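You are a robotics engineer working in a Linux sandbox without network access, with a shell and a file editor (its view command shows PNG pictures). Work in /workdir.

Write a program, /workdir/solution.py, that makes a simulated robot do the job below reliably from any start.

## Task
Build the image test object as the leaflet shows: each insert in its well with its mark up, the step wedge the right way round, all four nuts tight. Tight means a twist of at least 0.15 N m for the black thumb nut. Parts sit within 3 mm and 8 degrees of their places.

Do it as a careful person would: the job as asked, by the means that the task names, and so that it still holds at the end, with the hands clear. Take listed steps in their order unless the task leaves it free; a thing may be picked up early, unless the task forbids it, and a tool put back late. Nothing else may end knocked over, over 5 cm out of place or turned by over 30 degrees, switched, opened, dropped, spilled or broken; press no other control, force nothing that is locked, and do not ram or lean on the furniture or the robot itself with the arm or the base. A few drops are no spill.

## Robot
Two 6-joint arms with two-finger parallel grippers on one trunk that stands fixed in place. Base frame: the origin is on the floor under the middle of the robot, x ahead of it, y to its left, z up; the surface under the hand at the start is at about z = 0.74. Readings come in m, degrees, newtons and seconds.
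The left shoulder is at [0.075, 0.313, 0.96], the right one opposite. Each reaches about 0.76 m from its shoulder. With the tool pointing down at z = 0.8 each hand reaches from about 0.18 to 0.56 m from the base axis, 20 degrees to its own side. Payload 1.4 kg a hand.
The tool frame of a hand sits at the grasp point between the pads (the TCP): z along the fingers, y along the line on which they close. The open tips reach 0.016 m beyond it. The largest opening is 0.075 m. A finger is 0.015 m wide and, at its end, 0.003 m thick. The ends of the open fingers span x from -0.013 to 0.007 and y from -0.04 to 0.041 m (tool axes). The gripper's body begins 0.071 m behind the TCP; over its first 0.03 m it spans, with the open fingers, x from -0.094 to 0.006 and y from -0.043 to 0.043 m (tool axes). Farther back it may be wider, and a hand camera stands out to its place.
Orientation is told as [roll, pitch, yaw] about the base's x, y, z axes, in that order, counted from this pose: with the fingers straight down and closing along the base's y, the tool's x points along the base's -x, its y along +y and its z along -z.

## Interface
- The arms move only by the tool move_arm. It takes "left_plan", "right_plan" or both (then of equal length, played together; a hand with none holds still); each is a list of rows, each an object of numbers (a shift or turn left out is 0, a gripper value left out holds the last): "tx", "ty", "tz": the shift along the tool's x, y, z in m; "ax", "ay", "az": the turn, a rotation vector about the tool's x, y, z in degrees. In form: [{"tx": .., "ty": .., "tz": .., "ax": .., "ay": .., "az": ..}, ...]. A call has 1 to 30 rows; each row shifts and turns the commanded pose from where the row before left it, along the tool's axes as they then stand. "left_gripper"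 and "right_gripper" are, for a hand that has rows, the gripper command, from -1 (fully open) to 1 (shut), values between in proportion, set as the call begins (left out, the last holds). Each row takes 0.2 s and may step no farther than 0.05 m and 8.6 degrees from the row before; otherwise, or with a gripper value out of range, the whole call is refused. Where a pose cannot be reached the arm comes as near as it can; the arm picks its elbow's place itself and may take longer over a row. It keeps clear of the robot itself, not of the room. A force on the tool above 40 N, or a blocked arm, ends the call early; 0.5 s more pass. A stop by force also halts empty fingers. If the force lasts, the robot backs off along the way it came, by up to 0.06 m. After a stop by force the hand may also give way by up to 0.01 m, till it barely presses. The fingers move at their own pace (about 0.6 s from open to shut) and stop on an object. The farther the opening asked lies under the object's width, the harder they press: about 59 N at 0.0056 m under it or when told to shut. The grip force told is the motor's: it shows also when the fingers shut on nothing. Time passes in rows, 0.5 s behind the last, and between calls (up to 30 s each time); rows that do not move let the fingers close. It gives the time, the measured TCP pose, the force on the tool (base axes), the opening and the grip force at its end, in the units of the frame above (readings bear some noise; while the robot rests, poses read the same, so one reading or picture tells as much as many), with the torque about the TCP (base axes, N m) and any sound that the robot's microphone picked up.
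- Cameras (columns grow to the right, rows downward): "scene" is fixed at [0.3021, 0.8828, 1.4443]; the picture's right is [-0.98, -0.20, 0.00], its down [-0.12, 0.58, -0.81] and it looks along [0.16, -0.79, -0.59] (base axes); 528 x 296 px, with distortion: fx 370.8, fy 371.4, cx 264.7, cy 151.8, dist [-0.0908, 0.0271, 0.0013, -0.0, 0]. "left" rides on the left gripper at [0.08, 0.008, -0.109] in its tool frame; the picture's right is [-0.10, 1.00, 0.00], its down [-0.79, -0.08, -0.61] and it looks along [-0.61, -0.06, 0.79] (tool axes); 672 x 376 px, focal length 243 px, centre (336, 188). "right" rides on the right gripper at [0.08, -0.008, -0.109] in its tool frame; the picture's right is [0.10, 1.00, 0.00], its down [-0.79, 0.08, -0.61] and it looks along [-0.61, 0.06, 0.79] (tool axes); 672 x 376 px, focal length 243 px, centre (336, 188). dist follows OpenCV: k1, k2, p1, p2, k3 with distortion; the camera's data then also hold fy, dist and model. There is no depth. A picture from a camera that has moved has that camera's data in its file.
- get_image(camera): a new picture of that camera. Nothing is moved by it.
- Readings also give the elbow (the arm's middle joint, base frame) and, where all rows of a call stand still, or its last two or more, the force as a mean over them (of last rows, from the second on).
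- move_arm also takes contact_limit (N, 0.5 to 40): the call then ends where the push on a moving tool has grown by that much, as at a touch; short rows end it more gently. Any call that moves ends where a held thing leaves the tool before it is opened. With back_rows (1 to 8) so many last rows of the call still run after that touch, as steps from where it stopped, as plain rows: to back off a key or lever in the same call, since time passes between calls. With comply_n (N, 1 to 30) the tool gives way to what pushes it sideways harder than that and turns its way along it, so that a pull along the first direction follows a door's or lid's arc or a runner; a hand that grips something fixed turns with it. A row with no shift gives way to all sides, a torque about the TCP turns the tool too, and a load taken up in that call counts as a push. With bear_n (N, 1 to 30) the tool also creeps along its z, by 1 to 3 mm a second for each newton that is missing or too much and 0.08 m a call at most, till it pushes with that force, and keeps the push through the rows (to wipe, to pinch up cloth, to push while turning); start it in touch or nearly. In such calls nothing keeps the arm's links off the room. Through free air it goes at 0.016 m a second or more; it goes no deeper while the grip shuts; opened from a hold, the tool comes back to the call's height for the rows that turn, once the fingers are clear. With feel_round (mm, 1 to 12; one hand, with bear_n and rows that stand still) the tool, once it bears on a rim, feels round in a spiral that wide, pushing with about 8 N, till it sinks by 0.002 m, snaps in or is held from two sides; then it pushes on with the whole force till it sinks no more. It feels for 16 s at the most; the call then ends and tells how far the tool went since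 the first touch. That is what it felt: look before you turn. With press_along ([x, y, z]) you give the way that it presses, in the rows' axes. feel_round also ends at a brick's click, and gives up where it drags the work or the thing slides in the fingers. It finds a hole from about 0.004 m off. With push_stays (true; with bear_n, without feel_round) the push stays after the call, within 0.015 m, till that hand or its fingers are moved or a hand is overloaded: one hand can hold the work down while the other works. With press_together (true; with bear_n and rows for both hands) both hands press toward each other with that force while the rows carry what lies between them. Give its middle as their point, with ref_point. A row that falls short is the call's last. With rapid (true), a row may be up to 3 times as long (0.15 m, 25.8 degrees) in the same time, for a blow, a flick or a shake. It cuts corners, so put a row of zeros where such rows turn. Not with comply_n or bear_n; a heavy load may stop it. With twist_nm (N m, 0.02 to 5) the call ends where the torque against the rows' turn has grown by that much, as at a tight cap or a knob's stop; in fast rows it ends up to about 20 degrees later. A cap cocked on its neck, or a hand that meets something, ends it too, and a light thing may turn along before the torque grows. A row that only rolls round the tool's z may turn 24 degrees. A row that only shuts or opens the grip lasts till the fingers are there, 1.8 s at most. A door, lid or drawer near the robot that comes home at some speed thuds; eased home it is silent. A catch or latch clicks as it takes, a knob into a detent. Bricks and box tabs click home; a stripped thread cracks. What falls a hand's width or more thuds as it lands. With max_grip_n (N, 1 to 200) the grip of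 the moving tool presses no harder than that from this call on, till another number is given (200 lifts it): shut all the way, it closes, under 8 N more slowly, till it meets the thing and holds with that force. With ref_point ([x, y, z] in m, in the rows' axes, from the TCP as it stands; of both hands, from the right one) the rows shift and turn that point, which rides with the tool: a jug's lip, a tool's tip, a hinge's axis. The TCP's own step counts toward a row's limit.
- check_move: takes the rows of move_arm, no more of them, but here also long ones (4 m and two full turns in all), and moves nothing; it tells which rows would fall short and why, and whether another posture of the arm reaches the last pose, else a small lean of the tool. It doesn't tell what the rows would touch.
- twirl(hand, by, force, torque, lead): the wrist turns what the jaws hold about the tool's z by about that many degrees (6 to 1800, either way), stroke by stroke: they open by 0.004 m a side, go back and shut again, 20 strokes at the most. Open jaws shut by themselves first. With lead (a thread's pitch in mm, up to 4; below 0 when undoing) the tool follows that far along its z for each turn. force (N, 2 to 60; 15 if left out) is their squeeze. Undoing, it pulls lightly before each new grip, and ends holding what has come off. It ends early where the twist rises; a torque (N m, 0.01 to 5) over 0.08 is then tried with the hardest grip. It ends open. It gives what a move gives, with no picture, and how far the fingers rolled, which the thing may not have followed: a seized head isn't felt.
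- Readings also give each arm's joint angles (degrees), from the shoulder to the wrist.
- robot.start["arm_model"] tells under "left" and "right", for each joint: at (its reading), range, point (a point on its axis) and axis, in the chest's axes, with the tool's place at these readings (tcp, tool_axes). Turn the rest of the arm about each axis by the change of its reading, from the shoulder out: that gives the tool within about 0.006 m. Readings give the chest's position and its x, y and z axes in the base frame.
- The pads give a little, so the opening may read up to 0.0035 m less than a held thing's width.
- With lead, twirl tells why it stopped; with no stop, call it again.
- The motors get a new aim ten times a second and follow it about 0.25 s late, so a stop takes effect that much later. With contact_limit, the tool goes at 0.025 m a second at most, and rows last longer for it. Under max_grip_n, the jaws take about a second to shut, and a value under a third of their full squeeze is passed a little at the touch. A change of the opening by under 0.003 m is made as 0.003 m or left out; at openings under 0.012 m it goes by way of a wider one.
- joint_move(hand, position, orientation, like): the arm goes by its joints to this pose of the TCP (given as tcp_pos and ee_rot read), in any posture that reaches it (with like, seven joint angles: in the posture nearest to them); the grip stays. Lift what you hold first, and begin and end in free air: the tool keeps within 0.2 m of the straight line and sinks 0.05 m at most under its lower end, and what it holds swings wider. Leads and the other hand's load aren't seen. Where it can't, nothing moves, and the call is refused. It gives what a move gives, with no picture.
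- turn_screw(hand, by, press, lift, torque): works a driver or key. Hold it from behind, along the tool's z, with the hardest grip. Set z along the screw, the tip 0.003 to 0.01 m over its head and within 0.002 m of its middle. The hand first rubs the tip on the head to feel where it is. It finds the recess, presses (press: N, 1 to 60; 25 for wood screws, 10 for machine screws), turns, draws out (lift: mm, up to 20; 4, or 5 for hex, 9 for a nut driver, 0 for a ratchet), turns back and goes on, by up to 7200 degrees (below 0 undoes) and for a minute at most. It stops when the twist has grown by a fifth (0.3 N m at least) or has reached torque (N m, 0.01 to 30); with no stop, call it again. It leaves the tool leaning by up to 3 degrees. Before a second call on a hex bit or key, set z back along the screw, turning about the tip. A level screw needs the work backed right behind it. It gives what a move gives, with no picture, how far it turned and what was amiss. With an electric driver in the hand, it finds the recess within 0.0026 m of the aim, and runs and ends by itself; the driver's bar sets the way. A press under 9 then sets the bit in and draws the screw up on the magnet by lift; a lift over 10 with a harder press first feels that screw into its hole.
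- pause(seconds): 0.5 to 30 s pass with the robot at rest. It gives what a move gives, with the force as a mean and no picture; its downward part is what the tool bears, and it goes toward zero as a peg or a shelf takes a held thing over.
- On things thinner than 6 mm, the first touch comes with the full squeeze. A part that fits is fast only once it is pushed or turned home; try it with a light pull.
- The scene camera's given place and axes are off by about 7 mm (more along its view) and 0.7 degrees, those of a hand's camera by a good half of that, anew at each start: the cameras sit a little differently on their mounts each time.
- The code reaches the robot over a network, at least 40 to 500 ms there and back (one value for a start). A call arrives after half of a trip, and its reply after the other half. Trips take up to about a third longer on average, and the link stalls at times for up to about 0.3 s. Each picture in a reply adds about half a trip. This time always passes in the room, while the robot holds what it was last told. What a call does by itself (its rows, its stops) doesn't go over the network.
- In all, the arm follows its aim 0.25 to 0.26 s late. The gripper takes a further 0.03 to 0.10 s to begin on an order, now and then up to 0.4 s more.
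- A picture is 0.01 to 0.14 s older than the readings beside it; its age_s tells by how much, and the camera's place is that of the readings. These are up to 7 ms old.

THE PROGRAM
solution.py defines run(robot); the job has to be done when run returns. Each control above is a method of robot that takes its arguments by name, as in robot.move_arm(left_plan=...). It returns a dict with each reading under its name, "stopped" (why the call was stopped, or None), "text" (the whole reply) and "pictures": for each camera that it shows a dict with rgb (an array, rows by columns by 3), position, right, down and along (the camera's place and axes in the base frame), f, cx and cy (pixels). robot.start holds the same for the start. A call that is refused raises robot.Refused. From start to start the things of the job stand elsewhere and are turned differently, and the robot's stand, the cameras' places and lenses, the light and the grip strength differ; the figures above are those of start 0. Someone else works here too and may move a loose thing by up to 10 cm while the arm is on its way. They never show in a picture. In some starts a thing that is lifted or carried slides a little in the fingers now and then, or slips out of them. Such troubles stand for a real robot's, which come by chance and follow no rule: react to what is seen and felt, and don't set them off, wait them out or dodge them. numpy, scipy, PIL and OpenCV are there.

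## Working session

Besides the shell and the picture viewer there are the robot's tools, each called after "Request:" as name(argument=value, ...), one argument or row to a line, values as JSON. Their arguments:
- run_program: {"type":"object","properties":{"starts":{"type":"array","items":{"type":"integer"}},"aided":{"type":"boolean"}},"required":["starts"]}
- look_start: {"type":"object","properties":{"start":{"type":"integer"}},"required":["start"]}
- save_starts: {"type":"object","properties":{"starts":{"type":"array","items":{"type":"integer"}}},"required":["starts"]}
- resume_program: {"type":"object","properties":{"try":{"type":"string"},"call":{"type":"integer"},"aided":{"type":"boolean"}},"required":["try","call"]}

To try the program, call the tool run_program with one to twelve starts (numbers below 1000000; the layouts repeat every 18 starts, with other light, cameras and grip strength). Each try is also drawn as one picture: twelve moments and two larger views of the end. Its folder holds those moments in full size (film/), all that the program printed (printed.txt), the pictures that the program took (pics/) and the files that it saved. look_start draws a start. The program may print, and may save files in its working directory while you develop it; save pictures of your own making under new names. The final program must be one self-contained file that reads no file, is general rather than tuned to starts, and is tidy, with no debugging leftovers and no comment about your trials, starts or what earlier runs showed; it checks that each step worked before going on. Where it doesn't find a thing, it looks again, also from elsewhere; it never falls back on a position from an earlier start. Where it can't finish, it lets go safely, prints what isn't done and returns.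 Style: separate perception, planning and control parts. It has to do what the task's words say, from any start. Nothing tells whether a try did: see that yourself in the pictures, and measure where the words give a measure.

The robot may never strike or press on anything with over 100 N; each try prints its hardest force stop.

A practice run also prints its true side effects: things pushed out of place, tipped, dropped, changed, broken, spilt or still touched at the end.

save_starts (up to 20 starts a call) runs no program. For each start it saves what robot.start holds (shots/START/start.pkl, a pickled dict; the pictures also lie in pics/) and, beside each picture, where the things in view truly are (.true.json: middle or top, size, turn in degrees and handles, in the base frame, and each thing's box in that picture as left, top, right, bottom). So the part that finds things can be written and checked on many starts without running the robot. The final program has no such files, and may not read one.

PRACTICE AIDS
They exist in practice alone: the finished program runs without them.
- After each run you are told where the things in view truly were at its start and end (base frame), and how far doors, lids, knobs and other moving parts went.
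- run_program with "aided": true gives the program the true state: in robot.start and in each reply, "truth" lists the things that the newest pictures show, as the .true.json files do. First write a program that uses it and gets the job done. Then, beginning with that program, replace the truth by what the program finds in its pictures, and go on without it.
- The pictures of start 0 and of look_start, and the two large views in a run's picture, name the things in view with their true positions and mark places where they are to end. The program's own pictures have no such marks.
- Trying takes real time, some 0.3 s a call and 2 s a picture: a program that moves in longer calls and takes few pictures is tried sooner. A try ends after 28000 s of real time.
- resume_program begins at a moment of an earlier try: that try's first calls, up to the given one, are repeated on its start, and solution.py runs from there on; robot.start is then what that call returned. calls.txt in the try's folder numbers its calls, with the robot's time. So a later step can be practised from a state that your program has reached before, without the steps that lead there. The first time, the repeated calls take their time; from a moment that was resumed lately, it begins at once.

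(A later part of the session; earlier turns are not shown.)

```bash
cd /workdir && cat src/d_parts.py src/e_bench.py
```

```text
from c_plate import *
# ----------------------------------------------------------------------------
# Perception: the kinds of loose part
# ----------------------------------------------------------------------------

TRAY_FLOOR = 0.744
CELL = 0.0015
GREY_HUE, TABLE_HUE, PLATE_HUE = (0.32, 0.355, 0.325), TABLE_COLOUR / 3, (0.45, 0.285, 0.265)


def likeness(colours, hue, tolerance):
    """How like a hue some colours are, whatever their brightness; 0 where out of sight."""
    shares = (colours + 5e-4) / (colours + 5e-4).sum(-1, keepdims=True)
    return np.nan_to_num(np.exp(-(np.linalg.norm(shares - np.float32(hue), axis=-1) / tolerance) ** 4))


def prominence(light):
    """The logarithm of each cell's brightness over that of its surroundings."""
    levels = 40 * np.log(np.nan_to_num(light, nan=0.15) / 0.002 + 1)
    return (levels - cv2.medianBlur(np.uint8(np.minimum(levels, 255)), 41)) / 40


def disc(size):
    return cv2.getStructuringElement(cv2.MORPH_ELLIPSE, (size, size))


def whiteness(colours):
    return likeness(colours, GREY_HUE, 0.09) * np.clip(prominence(colours.min(2)) / 0.8, 0, 1)


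def blackness(colours):
    """Dark spots, without thin lines such as the shadow of a rim."""
    dark = likeness(colours, GREY_HUE, 0.18) * np.clip(-prominence(colours.max(2)) / 1.3, 0, 1)
    return cv2.morphologyEx(dark, cv2.MORPH_OPEN, disc(11))


def peaks(score, least, most=14):
    """Cells whose score is the highest of their neighbourhood, best first."""
    rows, columns = np.nonzero((score == cv2.dilate(score, np.ones((15, 15), np.uint8))) & (score > least))
    return sorted(zip(rows, columns), key=lambda cell: -score[cell])[:most]


def ring_edges(centre, outer, inner, count):
    hole = circle_edges(centre, inner, BLACK, round(count * inner / outer) + 4)
    return np.vstack([circle_edges(centre, outer, WHITE, count), hole])


def floor_height(view, point):
    """The height of what a thing near this point stands on, by the colour around it."""
    around = view.from_above((point * (1, 1, 0) + TRAY_FLOOR * UP + 0.024 * spokes(24))[None])
    votes = [likeness(around, hue, 0.06).sum() for hue in (GREY_HUE, TABLE_HUE, PLATE_HUE)]
    return (TRAY_FLOOR, TABLE, PLATE_TOP)[np.argmax(votes)]


class Kind:
    """What all kinds share. A part's frame is at half its height, with z up as it stands.

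    symmetry is the turn after which it looks the same (0: any), width what the fingers span,
    grip how far over its foot they end, and top holds the edges that show once it is seated.
    """

    symmetry, weight, hue = 0, 0.0, GREY_HUE
    top = np.zeros((0, 12))

    def __init__(self, name, width, height, grip):
        self.name, self.width, self.height, self.grip = name, width, height, grip

    @property
    def span(self):
        """How far the part reaches from its middle."""
        return np.linalg.norm(self.corners[:, :2], axis=1).max()

    def grounded(self, view, frame):
        """The frame lowered or raised till the part rests on what is under it."""
        return self.resting(frame, floor_height(view, frame[:3, 3]))

    def resting(self, frame, floor):
        return shifted(frame, UP * (floor - apply(frame, self.corners)[:, 2].min()))

    def settled(self, frame):
        """The pose into which the part rocks when it is let go."""
        if abs(frame[2, 2]) < 0.7:
            return lying_pose(frame[:3, 3], bearing(frame[:3, 2]))
        upright = flat_pose(*frame[:3, 3], yaw_of(frame))
        return upright if frame[2, 2] > 0 else overturned(upright)

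    def takes(self, yaws):
        """Whether a hand at these yaws to the part can take it."""
        return np.ones(len(yaws), bool)

    def posts(self, frame):
        """Upright cylinders (x, y, radius, top) that hide what the part hides."""
        return []

    def with_mark(self, view, frame):
        """The frame turned to where the part's mark points."""
        return frame

    def turned_like(self, frame, other):
        """The frame, turned as near to the other as the part's symmetry allows."""
        angle = yaw_of(inverse(frame) @ other) * (max(lean_of(frame), lean_of(other)) < 45)
        return spun(frame, angle - (wrap(angle, self.symmetry) if self.symmetry else 0))

    def rivals(self, frame):
        """Poses that one view alone may confuse with this one."""
        return []


class Round(Kind):
    """A cylinder, perhaps with a bore and on a thin neck. contrast is how it differs from the ground."""

    fillet = 0.0006

    def __init__(self, name, radius, height, grip, hue, contrast, bore=0.0, neck=0.0):
        super().__init__(name, 2 * radius, height, grip)
        self.radius, self.hue, self.contrast, self.bore, self.neck = radius, hue, np.array(contrast), bore, neck
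        self.white = self.contrast.sum() > 0
        self.corners = np.vstack([radius * spokes(12) + end * UP * height / 2 for end in (-1, 1)])
        self.bulk = self.corners

    def shape(self, eye):
        half = self.height / 2
        rows = [cylinder_edges(eye, self.radius, self.neck - half, half, self.fillet,
                               ANY if self.white else self.contrast)]
        if abs(eye[2]) - half > 0.25 * np.linalg.norm(eye):
            face = (0, 0, math.copysign(half, eye[2]))
            if eye[2] > 0 and len(self.top):
                rows = [rows[0][rows[0][:, 2] < half - self.fillet], self.top]
            if self.white:
                rows.append(circle_edges(face, self.radius, ANY, 24)[spokes(24) @ eye > self.radius])
            if self.bore:
                rows.append(circle_edges(face, self.bore, BLACK, 12))
        return np.vstack(rows)

    def patches(self, eye):
        """Points of the surface that face the eye, and their hues."""
        around, sight = spokes(24), unit(eye)
        side = [self.radius * out + UP * (self.neck / 2 + (self.height - self.neck) * share)
                for out in around[around @ sight > 0.35] for share in (-0.25, 0, 0.25)]
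        end = [0.6 * self.radius * out + UP * math.copysign(self.height / 2, eye[2])
               for out in around if abs(sight[2]) > 0.35]
        end_hue = GREY_HUE if len(self.top) and eye[2] > 0 else self.hue
        return np.array(side + end), np.array([self.hue] * len(side) + [end_hue] * len(end))

    def blocks(self, frame):
        """The room that the part takes, as rows of x, y, yaw, half sizes, rounding and top."""
        axis, top = frame[:3, 2], apply(frame, self.corners)[:, 2].max()
        return [(*frame[:2, 3], bearing(axis), self.height / 2 * math.hypot(*axis[:2]), 0, self.radius, top)]

    @property
    def reversible(self):
        return not (self.neck or len(self.top))

    def rivals(self, frame):
        return [frame, overturned(frame)] if 45 < lean_of(frame) < 135 and not self.reversible else []

    def posts(self, frame):
        return [(*frame[:2, 3], self.radius, frame[2, 3] + self.height / 2)]

    def guesses(self, view, centre, distance):
        """For each spot that looks like this kind: poses that stand, and poses that have fallen."""
        grid = level_grid(centre, distance, CELL, TRAY_FLOOR + self.height * (0.4 if len(self.top) else 0.8))
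        colours = view.from_above(grid)
        evidence = (whiteness(colours) if self.white else blackness(colours) if self.hue == GREY_HUE
                    else likeness(colours, self.hue, 0.19))
        for cell in peaks(cv2.GaussianBlur(evidence, (0, 0), 0.7 * self.radius / CELL), 0.13):
            pixel = view.project(grid[cell])
            floor = floor_height(view, view.on_level(pixel, TRAY_FLOOR + 0.008))
            spot = view.on_level(pixel, floor + grid[0, 0, 2] - TRAY_FLOOR) * (1, 1, 0)
            away = 0.005 * unit((spot - view.eye) * (1, 1, 0))
            standing = [pose(spot + k * away + UP * (floor + self.height / 2)) for k in (0, 1, -1, 2, -2)]
            middle = view.on_level(pixel, floor + self.radius)
            fallen = [lying_pose(middle, yaw) for yaw in range(0, 180 if self.reversible else 360, 30)]
            yield standing, fallen + ([] if self.reversible else [overturned(frame) for frame in standing[:3]])


class Insert(Round):
    """An insert. The dark mark on its white label repeats so many times a turn, first at mark_yaw."""

    fillet = 0.0012

    def __init__(self, name, hue, contrast, repeats=0, mark_yaw=0):
        super().__init__(name, 0.011, 0.028, 0.014, hue, contrast)
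        self.repeats, self.mark_yaw, self.symmetry = repeats, mark_yaw, repeats and 360 // repeats
        self.top = circle_edges((0, 0, self.height / 2), 0.0085, -self.contrast, 24)

    def with_mark(self, view, frame):
        if not self.repeats:
            return frame
        label = level_grid((0, 0), 0.0075, 0.0003, self.height / 2)
        light = sample(view.image, view.project(apply(frame, label)), 0).sum(2) + 1e-6
        ink = 1 - light / cv2.morphologyEx(light, cv2.MORPH_CLOSE, disc(15))
        spots = label @ (1, 1j, 0)
        wave = ink * np.exp(1j * self.repeats * np.angle(spots) - ((np.abs(spots) - 0.0045) / 0.0018) ** 2)
        return spun(frame, np.degrees(np.angle(wave.sum())) / self.repeats - self.mark_yaw)


class Wedge(Kind):
    """The step wedge, with its high end toward its +y."""

    symmetry, weight = 360, 0.6
    treads = [(0.0144 * (step - 2), 0.002 + 0.003 * step) for step in range(5)]
    corners = box((-0.008, 0.008), (-0.036, 0.036), (-0.014, 0.014)) - np.outer([0, 1, 0, 0] * 2, 0.012 * UP)
    bulk = filled(corners)
    top = np.vstack([line_edges((side * 0.008, y - 0.006, z), (side * 0.008, y + 0.006, z), (side, 0, 0), ANY, 0.002)
                     for (y, z), side in itertools.product(treads, (1, -1))])

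    def takes(self, yaws):
        return yaws % 180 == 90

    def rivals(self, frame):
        return [spun(frame, flip) @ pose((0, 0.0144 * steps, 0)) for flip in (0, 180) for steps in range(-2, 3)]

    def shape(self, eye):
        def across(y, z, side, colour):
            return line_edges((-0.006, y, z), (0.006, y, z), (0, side, 0), colour, 0.002)

        rows = [self.top, across(-0.036, 0.002, -1, ANY), across(0.036, 0.014, 1, ANY)]
        for y, z in self.treads[1:]:
            if y - 0.0072 - eye[1] > 0.2 * np.linalg.norm(eye):
                rows += [across(y - 0.0072, z, -1, WHITE), across(y - 0.0072, z - 0.003, 1, WHITE)]
        return np.vstack(rows)

    def patches(self, eye):
        points = np.array([(x, y, z) for y, z in self.treads for x in (-0.004, 0.004)])
        return points, np.array([self.hue] * len(points))

    def blocks(self, frame):
        return [(*frame[:2, 3], bearing(frame[:3, 1]), 0.036, 0.008 + 0.006 * abs(frame[2, 0]), 0,
                 apply(frame, self.corners)[:, 2].max())]

    def posts(self, frame):
        return [(x, y, 0.008, z) for x, y, z in apply(frame, [(0, y, z) for y, z in self.treads])]

    def guesses(self, view, centre, distance):
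        grid = level_grid(centre, distance + 0.05, CELL, TRAY_FLOOR + 0.022)
        evidence = whiteness(view.from_above(grid)) ** 0.5
        yaws, scores = range(0, 180, 10), []
        for yaw in yaws:
            x, y, _ = np.moveaxis(np.abs(level_grid((0, 0), 0.048, CELL, 0) @ turn((0, 0, yaw))), 2, 0)
            bar = (x < 0.008) & (y < 0.036)
            rim = (x < 0.016) & (y < 0.046) & ~bar
            scores.append(cv2.filter2D(evidence, -1, np.float32(bar / bar.sum() - rim / rim.sum())))
        for cell in peaks(np.max(scores, 0), 0.2, 4):
            floor = floor_height(view, grid[cell])
            middle = view.on_level(view.project(grid[cell]), floor + 0.022) - 0.008 * UP
            yaw = yaws[np.argmax([score[cell] for score in scores])]
            yield [flat_pose(*middle, yaw + spin) for spin in (0, 8, -8, 180, 188, 172)], []


class Cover(Kind):
    """The clear cover, which shows only by the white rims of its holes and of its collar."""

    symmetry, weight, sheet = 180, 1.9, 0.006
    holes = np.array([(x, y, -0.0035) for x, y in STUDS])
    corners = box(*np.outer(PLATE_HALF, (-1, 1)), (-0.0095, -0.0035))
    bulk = filled(corners, 0.008)
    top = np.vstack([ring_edges(hole, 0.0083, 0.0037, 16) for hole in holes]
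                    + [ring_edges((0, 0, 0.0095), 0.018, 0.013, 20)])

    def takes(self, yaws):
        """Only so do the rims of two holes show while it is held."""
        return np.abs(wrap(yaws - 90, 180)) < 45

    def shape(self, eye):
        return self.top

    def patches(self, eye):
        points = np.vstack([hole + 0.006 * spokes(6) for hole in self.holes])
        return points, np.array([self.hue] * len(points))

    def blocks(self, frame):
        x, y, z = frame[:3, 3]
        return [(x, y, yaw_of(frame), *PLATE_HALF, 0, z - 0.0035), (x, y, 0, 0, 0, 0.018, z + 0.0095)]

    def posts(self, frame):
        return [(*frame[:2, 3], 0.018, frame[2, 3] + self.height / 2)]

    def guesses(self, view, centre, distance):
        grid = level_grid(centre, distance + 0.12, CELL, TRAY_FLOOR + self.sheet)
        evidence = whiteness(view.from_above(grid))
        score = cv2.GaussianBlur(evidence, (0, 0), 0.006 / CELL) - cv2.GaussianBlur(evidence, (0, 0), 0.012 / CELL)
        spots = np.array([grid[cell] for cell in peaks(score, 0.08, 24)]).reshape(-1, 3)
        found = []
        for first, second in itertools.permutations(spots, 2):
            for one, other in itertools.combinations(self.holes[:3], 2):
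                if abs(np.linalg.norm(second - first) / np.linalg.norm(other - one) - 1) < 0.05:
                    frame = flat_pose(0, 0, 0, bearing(second - first) - bearing(other - one))
                    frame = shifted(frame, (first + second) / 2 - apply(frame, (one + other) / 2))
                    collar = view.on_level(view.project(apply(frame, 0.0095 * UP)), grid[0, 0, 2])
                    marks = np.vstack([apply(frame, self.holes), collar + 0.0155 * spokes(6)])
                    cells = (marks - grid[0, 0])[None, :, :2] / CELL
                    holes, rim = sample(score, cells[:, :4], 0), sample(evidence, cells[:, 4:], 0)
                    found.append((np.minimum(holes, 0.15).sum() + 0.3 * rim.mean(), frame))
        yield [frame for _, frame in sorted(found, key=lambda entry: -entry[0])[:6]], []


BLUE = Insert("blue insert", (0.04, 0.21, 0.75), (-0.6, -0.4, 0), repeats=2, mark_yaw=45)
YELLOW = Insert("yellow insert", (0.6, 0.39, 0.01), (0, 0, -1), repeats=5)
GREEN = Insert("green insert", (0.05, 0.78, 0.17), (-0.5, 0, -0.5))
SPACER = Round("spacer", 0.008, 0.018, 0.006, GREY_HUE, WHITE, bore=0.0034)
NUT = Round("nut", 0.0121, 0.014, 0.005, GREY_HUE, BLACK, bore=0.003, neck=0.0057)
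PLUG = Round("red plug", 0.012, 0.022, 0.0135, (0.8, 0.11, 0.09), (0, -0.6, -0.4))
WEDGE = Wedge("step wedge", 0.016, 0.028, 0.013)
COVER = Cover("cover", 0.036, 0.019, 0.0085)
KINDS = [BLUE, YELLOW, GREEN, PLUG, COVER, WEDGE, NUT, SPACER]


class Sighting:
    """A kind of part fitted to a view from a guess, and how well its edges and colours agree.

    Only what lies above a height in the part's frame is taken to show.
    """

    def __init__(self, view, kind, guess, spread, above=-1.0, **options):
        def shape(eye):
            rows = kind.shape(eye)
            return rows[rows[:, 2] > above]

        fit = Fit([view], shape, guess, spread, **options)
        self.view, self.kind, self.quality = view, kind, fit.quality
        self.pose = kind.with_mark(view, fit.pose) if lean_of(fit.pose) < 20 else fit.pose
        self.share = fit.matches[0].share
        points, hues = kind.patches(apply(inverse(fit.pose), view.eye))
        colours = view.from_above(apply(fit.pose, points)[None])[0]
        seen = np.isfinite(colours).all(1) & (points[:, 2] > above)
        tolerance = 0.1 if kind.hue == GREY_HUE and kind is not NUT else 0.22
        self.colour = likeness(colours[seen], hues[seen], tolerance).sum() / max(seen.sum(), 1)
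        self.score = self.colour * (fit.support - 0.5 * (len(fit.misses) - fit.support))
        self.good = self.quality > 0.55 and self.colour > 0.7 and self.share > 0.45
        self.range = np.linalg.norm(fit.pose[:3, 3] - view.eye)


def best_sighting(view, kind, guesses, spread, **options):
    sightings = [Sighting(view, kind, guess, spread, **options) for guess in guesses]
    return max(sightings, key=lambda sighting: (sighting.good, sighting.score), default=None)


def detect(view, kind, centre, distance, fallen=False):
    """All good sightings of a kind within about that distance of centre."""
    found = []
    for likely, unlikely in kind.guesses(view, centre, distance):
        best = best_sighting(view, kind, likely, [0.006, 0.006, 0.002, 0.3, 0.3, 6])
        if fallen and unlikely and not (best.good and best.quality > 0.8):
            other = best_sighting(view, kind, unlikely, [0.006, 0.006, 0.002, 0.3, 0.3, 20])
            if other.good and other.quality > 0.7 and (not best.good or other.score > best.score):
                best = other
        if best and best.good:
            found.append(best)
    return found
from d_parts import *
# ----------------------------------------------------------------------------
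# Perception: the leaflet's seats, and what is known of the bench
# ----------------------------------------------------------------------------

PLATFORM = (0.0, 0.0, 0, 0.165, 0.5, 0, 0.865)


class Seat:
    """A part's place on the plate. depth is how far the part goes down from where it first touches,
    and sunk how much of it is then hidden in a hollow."""

    def __init__(self, kind, place, foot, depth, hollow=False):
        self.kind, self.depth, self.sunk = kind, depth, depth + 0.001 if hollow else -0.001
        self.frame = pose((*place, foot + kind.height / 2))


def leaflet():
    """The seats in the order of the leaflet's steps."""
    wells = {BLUE: [(-1, 1), (0, 0), (1, -1)], YELLOW: [(0, 1), (1, 0), (-1, -1)], GREEN: [(1, 1), (-1, 0), (0, -1)]}
    deck = SPACER.height + COVER.sheet
    return ([Seat(kind, WELLS[well], -WELL_DEPTH, WELL_DEPTH, True) for kind in wells for well in wells[kind]]
            + [Seat(WEDGE, SLOT, -WELL_DEPTH, WELL_DEPTH, True)]
            + [Seat(SPACER, stud, 0, STUD_HEIGHT) for stud in STUDS]
            + [Seat(COVER, (0, 0), SPACER.height, STUD_HEIGHT - SPACER.height)]
            + [Seat(NUT, stud, deck, STUD_HEIGHT - deck) for stud in STUDS]
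            + [Seat(PLUG, (0, 0), deck, COVER.height - COVER.sheet, True)])


class Part:
    """A loose part as it is remembered."""

    def __init__(self, kind, frame):
        self.kind, self.pose, self.range, self.evidence, self.views = kind, frame, math.inf, 0.0, []

    def update(self, sighting):
        """Takes the pose of the nearest or newest sighting, after all views have judged its rivals."""
        self.evidence += sighting.colour * sighting.quality * (1.5 * sighting.quality - 0.5)
        if sighting.range < max(1.15 * self.range, 0.2):
            self.pose, self.range = self.kind.turned_like(sighting.pose, self.pose), sighting.range
            self.views.insert(0, sighting.view)
        else:
            self.views.append(sighting.view)
        trials = [[Sighting(view, self.kind, rival, [0.003] * 3 + [0.3, 0.3, 3]) for view in self.views[:8]]
                  for rival in self.kind.rivals(self.pose)]
        if trials:
            self.pose = max(trials, key=lambda trial: sum(entry.score for entry in trial))[0].pose

    @property
    def fallen(self):
        return lean_of(self.pose) > 45

    def doubt(self):
        """From now on it takes two good sightings for the part to count."""
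        self.evidence, self.range, self.views = -0.6, math.inf, []


class Ground:
    """A map of the table: where it is bare, and where something other than a tray lies on it."""

    CELL, ORIGIN, SIZE = 0.004, np.array([0.16, -0.64]), (320, 150)

    def __init__(self):
        self.grid = np.dstack([np.indices(self.SIZE)[::-1].transpose(1, 2, 0) * self.CELL + self.ORIGIN,
                               np.full(self.SIZE, TABLE)])
        self.seen, self.bare, self.tray = np.zeros((3, *self.SIZE), bool)

    def add(self, view):
        colours = cv2.GaussianBlur(view.from_above(self.grid), (3, 3), 0.5)
        near = np.linalg.norm(self.grid - view.eye, axis=2) < 0.45
        self.seen |= near & np.isfinite(colours).all(2)
        self.bare |= near & (likeness(colours, TABLE_HUE, 0.045) > 0.5)
        self.tray |= near & (likeness(colours, GREY_HUE, 0.06) > 0.5)

    def clear(self, plate):
        """Takes the table under the plate, and just around it, as bare."""
        self.bare |= (np.abs(apply(inverse(plate), self.grid)[..., :2]) < PLATE_HALF + 0.012).all(2)

    def depth_in(self, area):
        """How far each cell lies within an area, specks aside."""
        area = cv2.medianBlur(np.uint8(area), 3)
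        return cv2.distanceTransform(area, cv2.DIST_L2, 5) * self.CELL

    def room(self, points):
        """The distance from each point to the end of the bare table; below 0 beyond it."""
        field = self.depth_in(self.bare) - self.depth_in(~self.bare)
        cells = np.clip(np.round((points[..., :2] - self.ORIGIN) / self.CELL).astype(int), 0,
                        np.array(self.SIZE[::-1]) - 1)
        return field[cells[..., 1], cells[..., 0]]

    def heaps(self):
        """Blocks for whatever lies about that is not of the job, taken to rise steeply from its edge."""
        inside = self.depth_in(self.seen & ~self.bare & ~self.tray)[::5, ::5]
        return [(x, y, 0, 0, 0, 0.014, TABLE + min(0.02 + 2 * depth, 0.11))
                for (x, y, _), depth in zip(self.grid[::5, ::5][inside > 0.015], inside[inside > 0.015])]


class Bench:
    """The plate, the seats that are filled, the loose parts and the ground."""

    PLATE_BOX = box(*np.outer(PLATE_HALF, (-1, 1)), (TABLE - PLATE_TOP, STUD_HEIGHT))

    def __init__(self):
        self.plate, self.seats, self.filled, self.parts, self.ground = None, leaflet(), [], [], Ground()

    def blocks(self, but=None):
        """All that stands in the hand's way, but one part or seat, or the plate."""
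        rows = [PLATFORM, (0, 0, 0, 1, 1, 0, TABLE)] + self.ground.heaps()
        for part in itertools.chain(*map(self.likeliest, KINDS)):
            rows += part.kind.blocks(part.pose) if part is not but else []
        if self.plate is not None and but is not self.plate:
            plate = levelled(self.plate, PLATE_TOP)
            rows.append((*plate[:2, 3], yaw_of(plate), *PLATE_HALF, 0, PLATE_TOP))
            rows += [(*apply(plate, (*stud, 0))[:2], 0, 0, 0, STUD_RADIUS, PLATE_TOP + STUD_HEIGHT) for stud in STUDS]
            for seat in self.filled:
                rows += seat.kind.blocks(plate @ seat.frame) if seat is not but else []
        return np.array(rows)

    def track_plate(self, view, distance=0.12):
        """Finds the plate in a view, near where it lay if it is still there; returns the fit or None."""
        fit, centre = None, WORK_CENTRE
        if self.plate is not None:
            centre = self.plate[:3, 3]
            fit = fit_plate(view, self.filled, [levelled(self.plate, PLATE_TOP)], [0.006] * 3 + [1.0] * 3, 50)
        if fit is None or fit.quality < 0.7:
            guesses = plate_guesses(view, centre, distance, range(0, 360, 6))
            fits = [fit, fit_plate(view, self.filled, guesses, [0.02] * 3 + [5] * 3, 90)]
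            fit = max(filter(None, fits), key=lambda fit: fit.support, default=None)
        if fit:
            self.plate = fit.pose
        return fit

    def observe(self, views, centre=None, distance=0.2, fallen=False):
        """Remembers the parts that show around centre, or around the middle of each view.

        Kinds that are plain to see come first and then count as hiding the views, so that their
        white or dark spots are not taken for other parts.
        """
        solids = [apply(self.plate, self.PLATE_BOX)]
        if fallen:
            solids = [apply(self.plate @ seat.frame, seat.kind.corners) for seat in self.filled
                      if seat.kind is not COVER]
        for kind in KINDS:
            views = [view.without(solids, 1) for view in views]
            for view in views if self.missing(kind) else []:
                middle = view.on_level(view.centre * (1, 0.6), TABLE) if centre is None else centre
                for sighting in detect(view, kind, middle, distance, fallen):
                    if sighting.range < 0.38 and 0.17 < sighting.pose[0, 3] < 0.7:
                        self.remember(sighting)
            solids = [apply(part.pose, kind.corners) for part in self.likeliest(kind)]
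            for part in self.parts:
                if part.kind is kind and part.evidence > 0.3 and part not in self.likeliest(kind):
                    part.doubt()

    def remember(self, sighting):
        kind = sighting.kind
        known = [part for part in self.parts
                 if part.kind is kind and apart(part.pose, sighting.pose) < kind.span + 0.008]
        if not known:
            known = [Part(kind, sighting.pose)]
            self.parts += known
        known[0].update(sighting)

    def confirm(self, view, part):
        """Looks for a part close to where it is remembered; tells whether it is there."""
        spread, guess = [0.006, 0.006, 0.001, 0.3, 0.3, 5], part.kind.grounded(view, part.pose)
        guesses = [shifted(guess, shift) for shift in np.vstack([np.zeros(3), 0.005 * spokes(6), 0.011 * spokes(12)])]
        best = best_sighting(view, part.kind, guesses, spread)
        if not best.good or best.quality < 0.75:
            guesses = [sighting.pose for sighting in detect(view, part.kind, part.pose[:3, 3], 0.05, True)
                       if apart(sighting.pose, part.pose) < 0.025]
            best = best_sighting(view, part.kind, guesses + [best.pose], spread)
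        if best.good:
            part.update(best)
        return best.good

    def height_in_seat(self, view, seat):
        """How far its part stands above a seat; None if no such part shows there."""
        frame, kind = self.plate @ seat.frame, seat.kind
        solids = [apply(self.plate @ other.frame, other.kind.corners) for other in self.filled
                  if other.frame[2, 3] > seat.frame[2, 3] - 0.008 and other.kind is not COVER
                  and apart(self.plate @ other.frame, view.camera) < apart(frame, view.camera) - 0.01]
        if kind is SPACER:
            solids.append(apply(frame, box((-0.003, 0.003), (-0.003, 0.003), (0.009, 0.022))))
        view = view.without(solids, 1)
        best = best_sighting(view, kind, [frame @ pose(rise * UP) for rise in np.arange(0, seat.depth, 0.004)],
                             [0.0005, 0.0005, 0.004, 0.5, 0.5, 1], above=seat.sunk - kind.height / 2)
        return (inverse(frame) @ best.pose)[2, 3] if best.quality > 0.55 and best.colour > 0.5 else None

    def open_seats(self):
        return [seat for seat in self.seats if seat not in self.filled]

    def missing(self, kind):
        return sum(seat.kind is kind for seat in self.open_seats())

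    def likeliest(self, kind):
        """The remembered parts of a kind, no more than there can be."""
        parts = [part for part in self.parts if part.kind is kind and part.evidence > 0.3]
        return sorted(parts, key=lambda part: -part.evidence)[:self.missing(kind)]
```

```bash
cd /workdir && cat src/f_model.py src/g_plan.py
```

```text
from e_bench import *
# ----------------------------------------------------------------------------
# Perception: the arms as they truly are
# ----------------------------------------------------------------------------

STIFFNESS = np.radians([80.0, 80, 80, 10, 10, 10])
OPEN = 0.075
CAMERA_BOX = box((0.064, 0.096), (-0.026, 0.026), (-0.128, -0.092))


def hand_solids(width):
    """The gripper at an opening as convex solids, in the tool frame."""
    solids = [box((-0.094, 0.006), (-0.046, 0.046), (-0.11, -0.062))]
    for side in (1, -1):
        tip, knee, root = (box((back, 0.006), side * (width / 2 + np.array([0, thick])), (z,))
                           for z, back, thick in ((0.016, -0.005, 0.0024), (-0.006, -0.023, 0.0063),
                                                  (-0.068, -0.072, 0.028)))
        solids += [np.stack(ends, 1).reshape(8, 3) for ends in ((tip, knee), (knee, root))]
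    return solids


def finger_shape(width):
    """The outline of the finger tips as the hand's camera sees it."""
    lines = (((6, 2.7, 14), (6, 5.9, -4), (0, 1, 0), 1.5), ((4, 0.1, 16), (-3, 0.1, 16), (0, -1, 0), 1.5),
             ((-8, -0.2, 12.5), (-24, -0.2, -8), (0, -1, 0), 3), ((6, 0.5, 14.7), (6, 1.5, 14.7), UP, 0.3))
    rows = []
    for mirror in (np.ones(3), np.array([1, -1, 1])):
        for *ends, outward, spacing in lines:
            first, last = (np.array(ends) / 1000 + (0, width / 2, 0)) * mirror
            rows.append(line_edges(first, last, outward * mirror, BLACK, spacing / 1000))
    return lambda eye: np.vstack(rows)


def read_pose(reply, hand):
    roll, pitch, yaw = reply[hand + "_ee_rot"]
    rotation = turn((0, 0, yaw)) @ turn((0, pitch, 0)) @ turn((roll, 0, 0)) @ TOOL_DOWN
    return pose(reply[hand + "_tcp_pos"], rotation)


class ArmModel:
    """An arm's chain with its errors: joint offsets, a drift of the readings, the base's shift
    and tilt, the fingers' shift and the camera's turn."""

    SPREADS = np.repeat([0.7, 1.5, 3, 1.5, 0.012, 0.012, 0.7, 0.0015, 0.5], [1, 2, 2, 1, 3, 3, 2, 3, 3])
    DRIFT_WEIGHTS = np.array([57.3] * 3 + [8.0] * 3)

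    def __init__(self, start, hand):
        self.chain = Chain(start, hand)
        self.side = 1 if hand == "left" else -1
        self.shoulder = self.chain.points[0]
        picture = start["pictures"][hand]
        axes = orthonormal(np.array([picture["right"], picture["down"], picture["along"]]).T)
        self.seen_mount = inverse(read_pose(start, hand)) @ pose(picture["position"], axes)
        self.tours, self.misfit = [], 0.0
        self.adjust(np.zeros(len(self.SPREADS)))

    def adjust(self, errors):
        self.errors = errors
        self.offsets, self.drift, shift, tilt, fingers, camera = np.split(errors, [6, 9, 12, 14, 17])
        self.base = pose(self.shoulder + shift, turn((*tilt, 0))) @ pose(-self.shoulder)
        self.fingers = pose(fingers)
        self.mount = pose(rotation=turn(camera)) @ self.seen_mount

    def find_fingers(self, pictures, width):
        """Places the camera on the hand by where the finger tips show; tells whether they did."""
        views = [View(picture, self.seen_mount) for picture in pictures]
        fit = Fit(views, finger_shape(width), np.eye(4), [0.004] * 3 + [0.4] * 3, (14, 12, 9, 6, 4, 2.5, 2))
        if fit.quality > 0.6:
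            self.seen_mount = inverse(fit.pose) @ self.seen_mount
            self.adjust(self.errors)
        return fit.quality > 0.6

    def bend(self, true_joints):
        """How far the joints truly stand from their readings."""
        slopes = self.chain.jacobian(true_joints)[1] * self.DRIFT_WEIGHTS[:, None]
        drift = np.r_[self.drift, 0, 0, 0] * self.DRIFT_WEIGHTS
        return self.offsets + slopes.T @ np.linalg.solve(slopes @ slopes.T + 0.045 ** 2 * np.eye(6), drift)

    def tool(self, joints):
        true_joints = joints + self.offsets
        for _ in range(5):
            true_joints = joints + self.bend(true_joints)
        return self.base @ self.chain.forward(true_joints) @ self.fingers

    def camera(self, joints):
        return self.tool(joints) @ self.mount

    def azimuth(self, point):
        return bearing(point[:2] - self.shoulder[:2])

    def distance(self, points):
        return np.linalg.norm(points[..., :2] - self.shoulder[:2], axis=-1)

    def solve(self, goal, seed=None, elbow=17, margin=2):
        """Joint readings that put the tool at goal with the elbow bent; None if there are none."""
        if seed is None:
            azimuth = self.azimuth(goal[:3, 3])
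            roll = wrap(bearing(goal[:3, 1]) - 90 - azimuth)
            if abs(roll) > 130:
                return None
            seed = np.array([-self.side * azimuth, 45, 70, 60, 90, self.side * roll])
        true_joints = self.chain.solve(inverse(self.base) @ goal @ inverse(self.fingers), seed + self.offsets)
        if true_joints is None:
            return None
        joints = true_joints - self.bend(true_joints)
        both, (low, high) = np.array([joints, true_joints]), self.chain.limits.T
        within = (both > low + margin).all() and (both < high - margin).all()
        return joints if within and both[:, 2].min() > elbow else None

    def lean(self, joints, force):
        """How far the soft joints must be aimed past their place to exert a force at the tool."""
        return np.degrees(self.chain.jacobian(joints + self.offsets)[1][:3].T @ force) / STIFFNESS

    def calibrate(self, anchor):
        """Adjusts the errors so that the sightings of each tour agree; returns where the plate lay in the last.

        A sighting holds the joints, the plate's pose in the camera and that pose's deviation.
        anchor is the plate's pose in the last tour, if that is known.
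        """
        count, tours = len(self.SPREADS), [tour for tour in self.tours if tour]
        guesses = [levelled(self.camera(tour[-1][0]) @ tour[-1][1], PLATE_TOP) for tour in tours]

        def unpack(values):
            self.adjust(values[:count] * self.SPREADS)
            plates = [nudged(guess, np.array([x / 1000, y / 1000, 0, 0, 0, yaw]))
                      for guess, (x, y, yaw) in zip(guesses, values[count:].reshape(-1, 3))]
            return plates + [anchor] * (anchor is not None)

        def misfits(values):
            return np.concatenate([difference(self.camera(joints) @ seen, plate)
                                   / np.hypot(2 * deviation, [0.0008] * 3 + [0.2] * 3)
                                   for tour, plate in zip(tours, unpack(values))
                                   for joints, seen, deviation in tour] + [values[:count]])

        first = np.r_[self.errors / self.SPREADS, np.zeros(3 * (len(tours) - (anchor is not None)))]
        result = least_squares(misfits, first + 1e-3, loss="soft_l1", f_scale=2, ftol=1e-3, max_nfev=15)
        self.misfit = result.fun[-count - 6 * len(tours[-1]):-count].std()
        return unpack(result.x)[-1]
from f_model import *
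# ----------------------------------------------------------------------------
# Planning: clearance, paths and viewpoints
# ----------------------------------------------------------------------------

LOW_THINGS = (0, 0, 0, 1, 1, 0, TABLE + 0.035)


@functools.lru_cache(maxsize=None)
def hand_points(width):
    return np.vstack([filled(solid) for solid in hand_solids(width) + [CAMERA_BOX]])


def clearance(points, blocks, enough=0.03):
    """The least gap between points and blocks. Passing over a block counts 4 mm more."""
    low, high = points.min(0), points.max(0)
    size = (np.hypot(blocks[:, 3], blocks[:, 4]) + blocks[:, 5] + enough)[:, None]
    near = ((blocks[:, :2] > low[:2] - size) & (blocks[:, :2] < high[:2] + size)).all(1)
    least = enough
    for x, y, yaw, half_x, half_y, rounding, top in blocks[near & (blocks[:, 6] > low[2] - enough)]:
        lower = points[points[:, 2] < top + least]
        east, north, (cosine, sine, _) = lower[:, 0] - x, lower[:, 1] - y, heading(yaw)
        beside = np.hypot(np.maximum(np.abs(east * cosine + north * sine) - half_x, 0),
                          np.maximum(np.abs(north * cosine - east * sine) - half_y, 0)) - rounding
        least = np.maximum(beside, lower[:, 2] - top + 0.004).min(initial=least)
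    return least


def eased(steps):
    """Shares of a way that is that many full steps long, slow at both ends."""
    count = max(1, math.ceil(steps) + 1)
    sizes = np.minimum(1, np.minimum((np.arange(count) + 1) / 2, (count - np.arange(count) - 0.3) / 2))
    while steps / sizes.sum() > 1:
        sizes = np.insert(sizes, len(sizes) // 2, 1)
    return np.cumsum(sizes) / sizes.sum()


def follow(model, start, tools):
    """The joint path through some tool poses; None if one is out of reach."""
    path = [start]
    for tool in tools:
        path.append(model.solve(tool, path[-1], elbow=15.5, margin=0.5))
        if path[-1] is None:
            return None
    return path[1:]


def line(model, start, goal, pace=0.015):
    """A straight path from some joints to a tool pose, in steps of at most pace."""
    tool = model.tool(start)
    way = difference(goal, tool)
    steps = max(np.linalg.norm(way[:3]) / pace, np.linalg.norm(way[3:]) / 6)
    return follow(model, start, [nudged(tool, way * share) for share in eased(steps)])


def rolls(tool, frame, angle):
    """Tool poses that turn about a frame's z, in quick rows."""
    return [spun(frame, angle * share) @ inverse(frame) @ tool for share in eased(abs(angle) / 22)]


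def sweep(model, start, goal):
    """A smooth joint path that does not sag below the line between its ends."""
    tools = [model.tool(start + (goal - start) * share) for share in np.linspace(0, 1, 7)]
    steps = np.array([difference(after, before) for before, after in zip(tools, tools[1:])])
    length = np.maximum(np.linalg.norm(steps[:, :3], axis=1) / 0.036, np.linalg.norm(steps[:, 3:], axis=1) / 7)
    path = []
    for share in eased(6 * length.max()):
        joints = start + (goal - start) * share
        tool = model.tool(joints)
        sag = tools[0][2, 3] + share * (tools[-1][2, 3] - tools[0][2, 3]) - tool[2, 3]
        raised = model.solve(shifted(tool, sag * UP), joints) if sag > 0.002 else None
        path.append(joints if raised is None else raised)
    return path


def route(model, start, goal, points, blocks):
    """A path up, across and down that keeps some points of the tool frame well clear of the blocks."""
    first, last = model.tool(start), model.tool(goal)
    blocks, options = np.vstack([blocks, LOW_THINGS]), []
    for rise in (0, 0.015, 0.03, 0.045, 0.06, 0.08, 0.11):
        level = min(first[2, 3], last[2, 3]) + rise
        up, down = ([] if level < tool[2, 3] + 0.002 else line(model, joints, shifted(tool, (level - tool[2, 3]) * UP), 0.025)
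                    for joints, tool in ((start, first), (goal, last)))
        if up is None or down is None:
            break
        up, down = [start] + up, down[::-1] + [goal]
        across = sweep(model, up[-1], down[0])
        gap = min(clearance(apply(model.tool(joints), points), blocks) for joints in up[-1:] + across)
        options.append((gap - 0.05 * rise, up[1:] + across + down[1:]))
        if gap > 0.018:
            break
    return max(options, key=lambda option: option[0])[1]


def viewpoint(model, blocks, target, height, swing, least_tilt=0):
    """Joints from which the camera, that high above target, sees it clear of the fingers."""
    for rise, tilt in itertools.product((0, 0.03, 0.06), range(least_tilt, 45, 5)):
        tool = tool_pose((0, 0, 0), model.azimuth(target) + model.side * swing, tilt)
        ray = tool[:3, :3] @ (-0.3, 0, 0.95)
        tool = shifted(tool, target - ray * (height + rise) / -ray[2] - tool[:3, :3] @ model.mount[:3, 3])
        joints = model.solve(tool, elbow=32)
        if joints is not None and clearance(apply(tool, hand_points(OPEN)), blocks) > 0.025:
            return joints
    return None


# ----------------------------------------------------------------------------
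# Planning: how to take a part and where to put it
# ----------------------------------------------------------------------------

YAWS, TILTS = np.arange(0, 360, 18), np.arange(0, 50, 10)
TAKING, LEAVING = 0.018, 0.007
FINGER_TIPS = box((-0.005, 0.006), (0,), (0.016,))
TIP_FROM, TIP_TO = -28, 42
RELAY_EFFORT, DETOUR_EFFORT = 4.0, 25.0


def grasp_pose(kind, yaw, tilt):
    """The tool's pose in the frame of a standing part."""
    tool = tool_pose((0, 0, 0), yaw, tilt)
    pad, tips = apply(tool, (0, 0, 0.011)), apply(tool, FINGER_TIPS)
    return shifted(tool, (-pad[0], -pad[1], kind.grip - kind.height / 2 - tips[:, 2].min()))


def headroom(kind, frame, tool):
    """How far the tool must rise for its finger tips to be level with the top of a part."""
    return apply(frame, kind.corners)[:, 2].max() - apply(tool, FINGER_TIPS)[:, 2].min()


def effort(model, tool, width, blocks):
    """How awkward a tool pose is, by a straight elbow, a wrist near its end and things close by."""
    joints = model.solve(tool, elbow=24, margin=3) if model.distance(tool[:3, 3]) < 0.7 else None
    if joints is None:
        return math.inf
    points = apply(tool, hand_points(round(width, 3)))
    gap = min(clearance(points, blocks, 0.008), clearance(points, np.array([PLATFORM]), 0.04) - 0.019)
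    if gap < 0.001:
        return math.inf
    elbow = joints[2] + min(0, model.bend(joints)[2])
    return (max(0, 52 - elbow) / 14) ** 2 + (joints[5] / 110) ** 4 + ((0.008 - gap) / 0.004) ** 2


def efforts(model, kind, frame, room, blocks, wanted):
    """The efforts of holding a part at frame, by tilt and by yaw, for the wanted yaws."""
    table = np.full((len(TILTS), len(YAWS)), math.inf)
    for row, column in itertools.product(range(len(TILTS)), np.flatnonzero(wanted)):
        tool = frame @ grasp_pose(kind, YAWS[column], TILTS[row])
        table[row, column] = effort(model, tool, kind.width + room, blocks) + (TILTS[row] / 28) ** 2
    return table


def spins(kind):
    return range(0, 360, kind.symmetry or YAWS[1])


def stroke(model, frame, blocks):
    """The effort of turning a nut at frame clockwise, and the hand's first and last yaw in that frame."""
    yaws = model.azimuth(frame[:3, 3]) - yaw_of(frame) + np.arange(108, -109, -12)
    gains = [1 - effort(model, frame @ grasp_pose(NUT, yaw, 0), NUT.width + 0.01, blocks) / 6 for yaw in yaws]
    gain, first, last = max((sum(gains[first:last + 1]), first, last)
                            for first, last in itertools.combinations(range(len(yaws)), 2))
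    return 8 * (1 - gain / len(yaws)) if gain > 3 else math.inf, yaws[first], yaws[last]


def seat_efforts(model, bench, seat):
    """The efforts of seating a part, by the tilt and the yaw with which it was taken."""
    kind, frame, blocks = seat.kind, levelled(bench.plate, PLATE_TOP) @ seat.frame, bench.blocks()
    if kind is NUT:
        return np.where(TILTS == 0, stroke(model, frame, blocks)[0], math.inf)[:, None] + np.zeros(len(YAWS))
    table = 1.5 * efforts(model, kind, frame, LEAVING, blocks, kind.takes(YAWS))
    return np.min([np.roll(table, -spin // YAWS[1], 1) for spin in spins(kind)], 0)


def free_spots(bench, kind, hands, near, but=None):
    """Bare spots of the table, well apart: first those near some points and handy for (arm, tilt) pairs."""
    spots = bench.ground.grid[::4, ::4].reshape(-1, 3)
    spots = spots[(bench.ground.room(spots) > kind.span + 0.018) & (spots[:, 0] > 0.25)]
    costs = sum(np.linalg.norm(spots - point, axis=1) for point in near) / 0.1
    for model, tilt in hands:
        costs += (np.maximum(0, np.abs(model.distance(spots) - 0.35 - 0.004 * tilt) - 0.06) / 0.03) ** 2
        costs += (np.maximum(0, 0.29 + 0.002 * tilt - spots[:, 0]) / 0.03) ** 2
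    blocks, given = bench.blocks(but)[2:], []
    for spot in spots[np.argsort(costs)]:
        if (all(np.linalg.norm(spot - other) > 0.05 for other in given)
                and clearance(spot[None] - 0.1 * UP, blocks, 0.2) > kind.span + 0.03):
            given.append(spot)
            yield pose(spot + UP * kind.height / 2)


def choose_grasp(bench, models, part, seat, room):
    """The arm and the grasp with which to take a part, and the pose at which to set it down and
    take it anew, if it does not go straight to its seat. None if there is no way."""
    kind, blocks = part.kind, bench.blocks(part)
    takes = {model: efforts(model, kind, part.pose, room, blocks, kind.takes(YAWS)) for model in models}
    leaves = {model: seat_efforts(model, bench, seat) for model in models}
    options = [(takes[model] + leaves[model], model, None) for model in models]
    for giver, taker in itertools.product(models, repeat=2):
        least = takes[giver].min() + min(leaves[taker].min(), DETOUR_EFFORT) + RELAY_EFFORT
        hands = [(model, TILTS[table.min(1).argmin()]) for model, table in ((giver, takes[giver]), (taker, leaves[taker]))]
        for spot in itertools.islice(free_spots(bench, kind, hands, (part.pose[:3, 3], bench.plate[:3, 3]), part), 5):
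            if least + 1 >= min(option[0].min() for option in options):
                break
            tables = {model: efforts(model, kind, spot, TAKING, blocks, YAWS >= 0) for model in {giver, taker}}
            for shift, yaw in enumerate(YAWS):
                there = {model: np.roll(table, -shift, 1) for model, table in tables.items()}
                onward = min((there[taker] + leaves[taker]).min(), DETOUR_EFFORT) + RELAY_EFFORT
                options.append((takes[giver] + there[giver] + onward, giver, spun(spot, yaw)))
    table, model, spot = min(options, key=lambda option: option[0].min())
    row, column = np.unravel_index(table.argmin(), table.shape)
    return (model, grasp_pose(kind, YAWS[column], TILTS[row]), spot) if table.min() < math.inf else None


def fallen_grasps(kind, frame, tilts, either_way):
    """Tool poses that take a fallen part, with its top end ahead of the camera unless either way will do."""
    height = np.ptp(apply(frame, kind.corners)[:, 2])
    body = Kind(kind.name, kind.width, height, max(0.003, height / 2 - 0.007))
    yaws = YAWS if lean_of(frame) > 135 else [bearing(frame[:3, 2]), bearing(-frame[:3, 2])][:1 + either_way]
    return [flat_pose(*frame[:3, 3], yaw) @ grasp_pose(body, 0, tilt) for yaw in yaws for tilt in tilts]


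def choose_righting(bench, models, part, room):
    """As choose_grasp, for a fallen part: the hand tips it by nearly a quarter turn toward upright,
    or else lays it where it can do so next."""
    kind, blocks, options = part.kind, bench.blocks(part), []

    def easiest(model, frame, tilts, either_way, room):
        tools = fallen_grasps(kind, frame, tilts, either_way)
        return sorted(((effort(model, tool, kind.width + room, blocks), inverse(frame) @ tool) for tool in tools),
                      key=lambda option: option[0])[:4]

    for model in models:
        tippings = easiest(model, part.pose, [TIP_FROM], kind.reversible, room)
        shiftings = easiest(model, part.pose, TILTS, True, room)
        spots = itertools.islice(free_spots(bench, kind, [(model, -10)], [part.pose[:3, 3]], part), 8)
        for spot, swing in itertools.product(spots, range(-60, 61, 30)):
            yaw = model.azimuth(spot[:3, 3]) + swing
            lying = lying_pose(spot[:3, 3], yaw) if lean_of(part.pose) < 135 else overturned(spun(spot, yaw))
            lying, tipped = kind.resting(lying, TABLE), tool_pose(spot[:3, 3], yaw, TIP_TO)
            later = easiest(model, lying, [TIP_FROM], False, TAKING)[0][0] + DETOUR_EFFORT
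            moves = [(cost, grasp, kind.resting(tipped @ pose(rotation=grasp[:3, :3].T), TABLE))
                     for cost, grasp in tippings]
            moves += [(cost + later, grasp, lying) for cost, grasp in shiftings]
            options += [(cost + effort(model, goal @ grasp, kind.width + LEAVING, blocks), model, grasp, goal)
                        for cost, grasp, goal in moves if cost < math.inf]
    best = min(options, key=lambda option: option[0], default=[math.inf])
    return best[1:] if best[0] < math.inf else None


def choose_spin(model, kind, grip, frame, blocks, choices):
    """The turn about its axis with which a held part is put at frame most easily; None if none will do."""
    costs = [effort(model, spun(frame, spin) @ inverse(grip), kind.width + LEAVING, blocks) for spin in choices]
    return choices[np.argmin(costs)] if min(costs) < math.inf else None


# ----------------------------------------------------------------------------
# Planning: bringing the plate within reach
# ----------------------------------------------------------------------------

WEB = Kind("web between two wells", 0.015, WELL_DEPTH, 0.0025)
WEBS = [flat_pose(x, y, -WELL_DEPTH / 2, yaw)
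        for x, y, yaw in ((0.003, 0, 90), (-0.016, 0.019, 0), (-0.016, -0.019, 0))]
PLATE_RIM = np.vstack([rectangle_edges((0, 0, 0), *PLATE_HALF, ANY, 0.016)[:, :2], PLATE_CORNERS[:, :2]])


def carried(places, points):
    """Points of the plate's frame for rows of x, y and yaw."""
    turned = np.exp(1j * np.radians(places[..., 2:])) * (points @ (1, 1j))
    return np.stack([turned.real, turned.imag], -1) + places[..., None, :2]


def place_efforts(bench, models, places):
    """How awkward the open seats are with the plate at each of these places."""
    total = np.zeros(len(places))
    for seat in bench.open_seats():
        points = carried(places, seat.frame[None, :2, 3])[:, 0]
        sources = np.array([part.pose[:3, 3] for part in bench.likeliest(seat.kind)] or [WORK_CENTRE])
        supplier = min(models, key=lambda model: model.distance(sources).mean())
        handy, scale = (0.42, 0.018) if seat.kind is NUT else (0.47, 0.04)
        total += np.min([(np.maximum(0, model.distance(points) - handy) / scale) ** 2
                         + RELAY_EFFORT * (model is not supplier) for model in models], 0)
        total += (np.maximum(0, 0.275 - points[:, 0]) / 0.018) ** 2
    return total


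def plate_route(bench, models):
    """Places (x, y, yaw) over which to slide the plate: out to a free spot, round, and to its goal."""
    start = np.r_[bench.plate[:2, 3], yaw_of(bench.plate)]
    xs, ys = np.arange(0.28, 0.5, 0.01), np.arange(-0.16, 0.17, 0.01)
    goals = box(xs, ys, start[2] + np.arange(-100, 101, 10))
    gaps = bench.ground.room(carried(goals, PLATE_RIM)).min(1)
    costs = (place_efforts(bench, models, goals) + np.abs(goals[:, 2] - start[2]) / 90
             + (np.maximum(0, 0.016 - gaps) / 0.004) ** 2)
    if place_efforts(bench, models, start[None])[0] < costs.min() + 3:
        return []
    options = []
    for index in np.argsort(costs)[:200:5]:
        turning = box(xs, ys)
        corners = [np.broadcast_to(start, (len(turning), 3)), np.insert(turning, 2, start[2], 1),
                   np.insert(turning, 2, goals[index, 2], 1), np.broadcast_to(goals[index], (len(turning), 3))]
        ways = np.hstack([np.linspace(first, last, 12, axis=1) for first, last in zip(corners, corners[1:])])
        gaps = bench.ground.room(carried(ways, PLATE_RIM)).min(2)
        totals = (costs[index] + ((np.maximum(0, 0.016 - gaps) / 0.005) ** 2).mean(1) * 4
                  + np.linalg.norm(np.diff(ways[..., :2], axis=1), axis=2).sum(1) / 0.1)
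        options.append((totals.min(), [corner[totals.argmin()] for corner in corners]))
    corners = min(options, key=lambda option: option[0])[1]
    return [first + (last - first) * share for first, last in zip(corners, corners[1:]) if np.any(first != last)
            for share in eased(np.linalg.norm((last - first) / (0.012, 0.012, 5)))]


def choose_haul(bench, models, places):
    """The arm and the hold (in the plate's frame) that slide the plate over the most of these places."""
    plates = [levelled(bench.plate, PLATE_TOP)] + [flat_pose(x, y, PLATE_TOP, yaw) for x, y, yaw in places]
    blocks, options = bench.blocks(bench.plate), []
    for model, web, yaw, tilt in itertools.product(models, WEBS, (0, 180), (0, 10, 20, 27)):
        hold = web @ grasp_pose(WEB, yaw, tilt)
        costs = list(itertools.takewhile(math.isfinite, (effort(model, plate @ hold, WEB.width + 0.005, blocks)
                                                         for plate in plates)))
        if len(costs) > 1:
            cost = costs[0] + (tilt / 15) ** 2 + 100 * np.linalg.norm(web[:2, 3]) + 20 * (1 - len(costs) / len(plates))
            options.append((cost, model, hold, plates[1:len(costs)]))
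    return min(options, key=lambda option: option[0])[1:] if options else None
```

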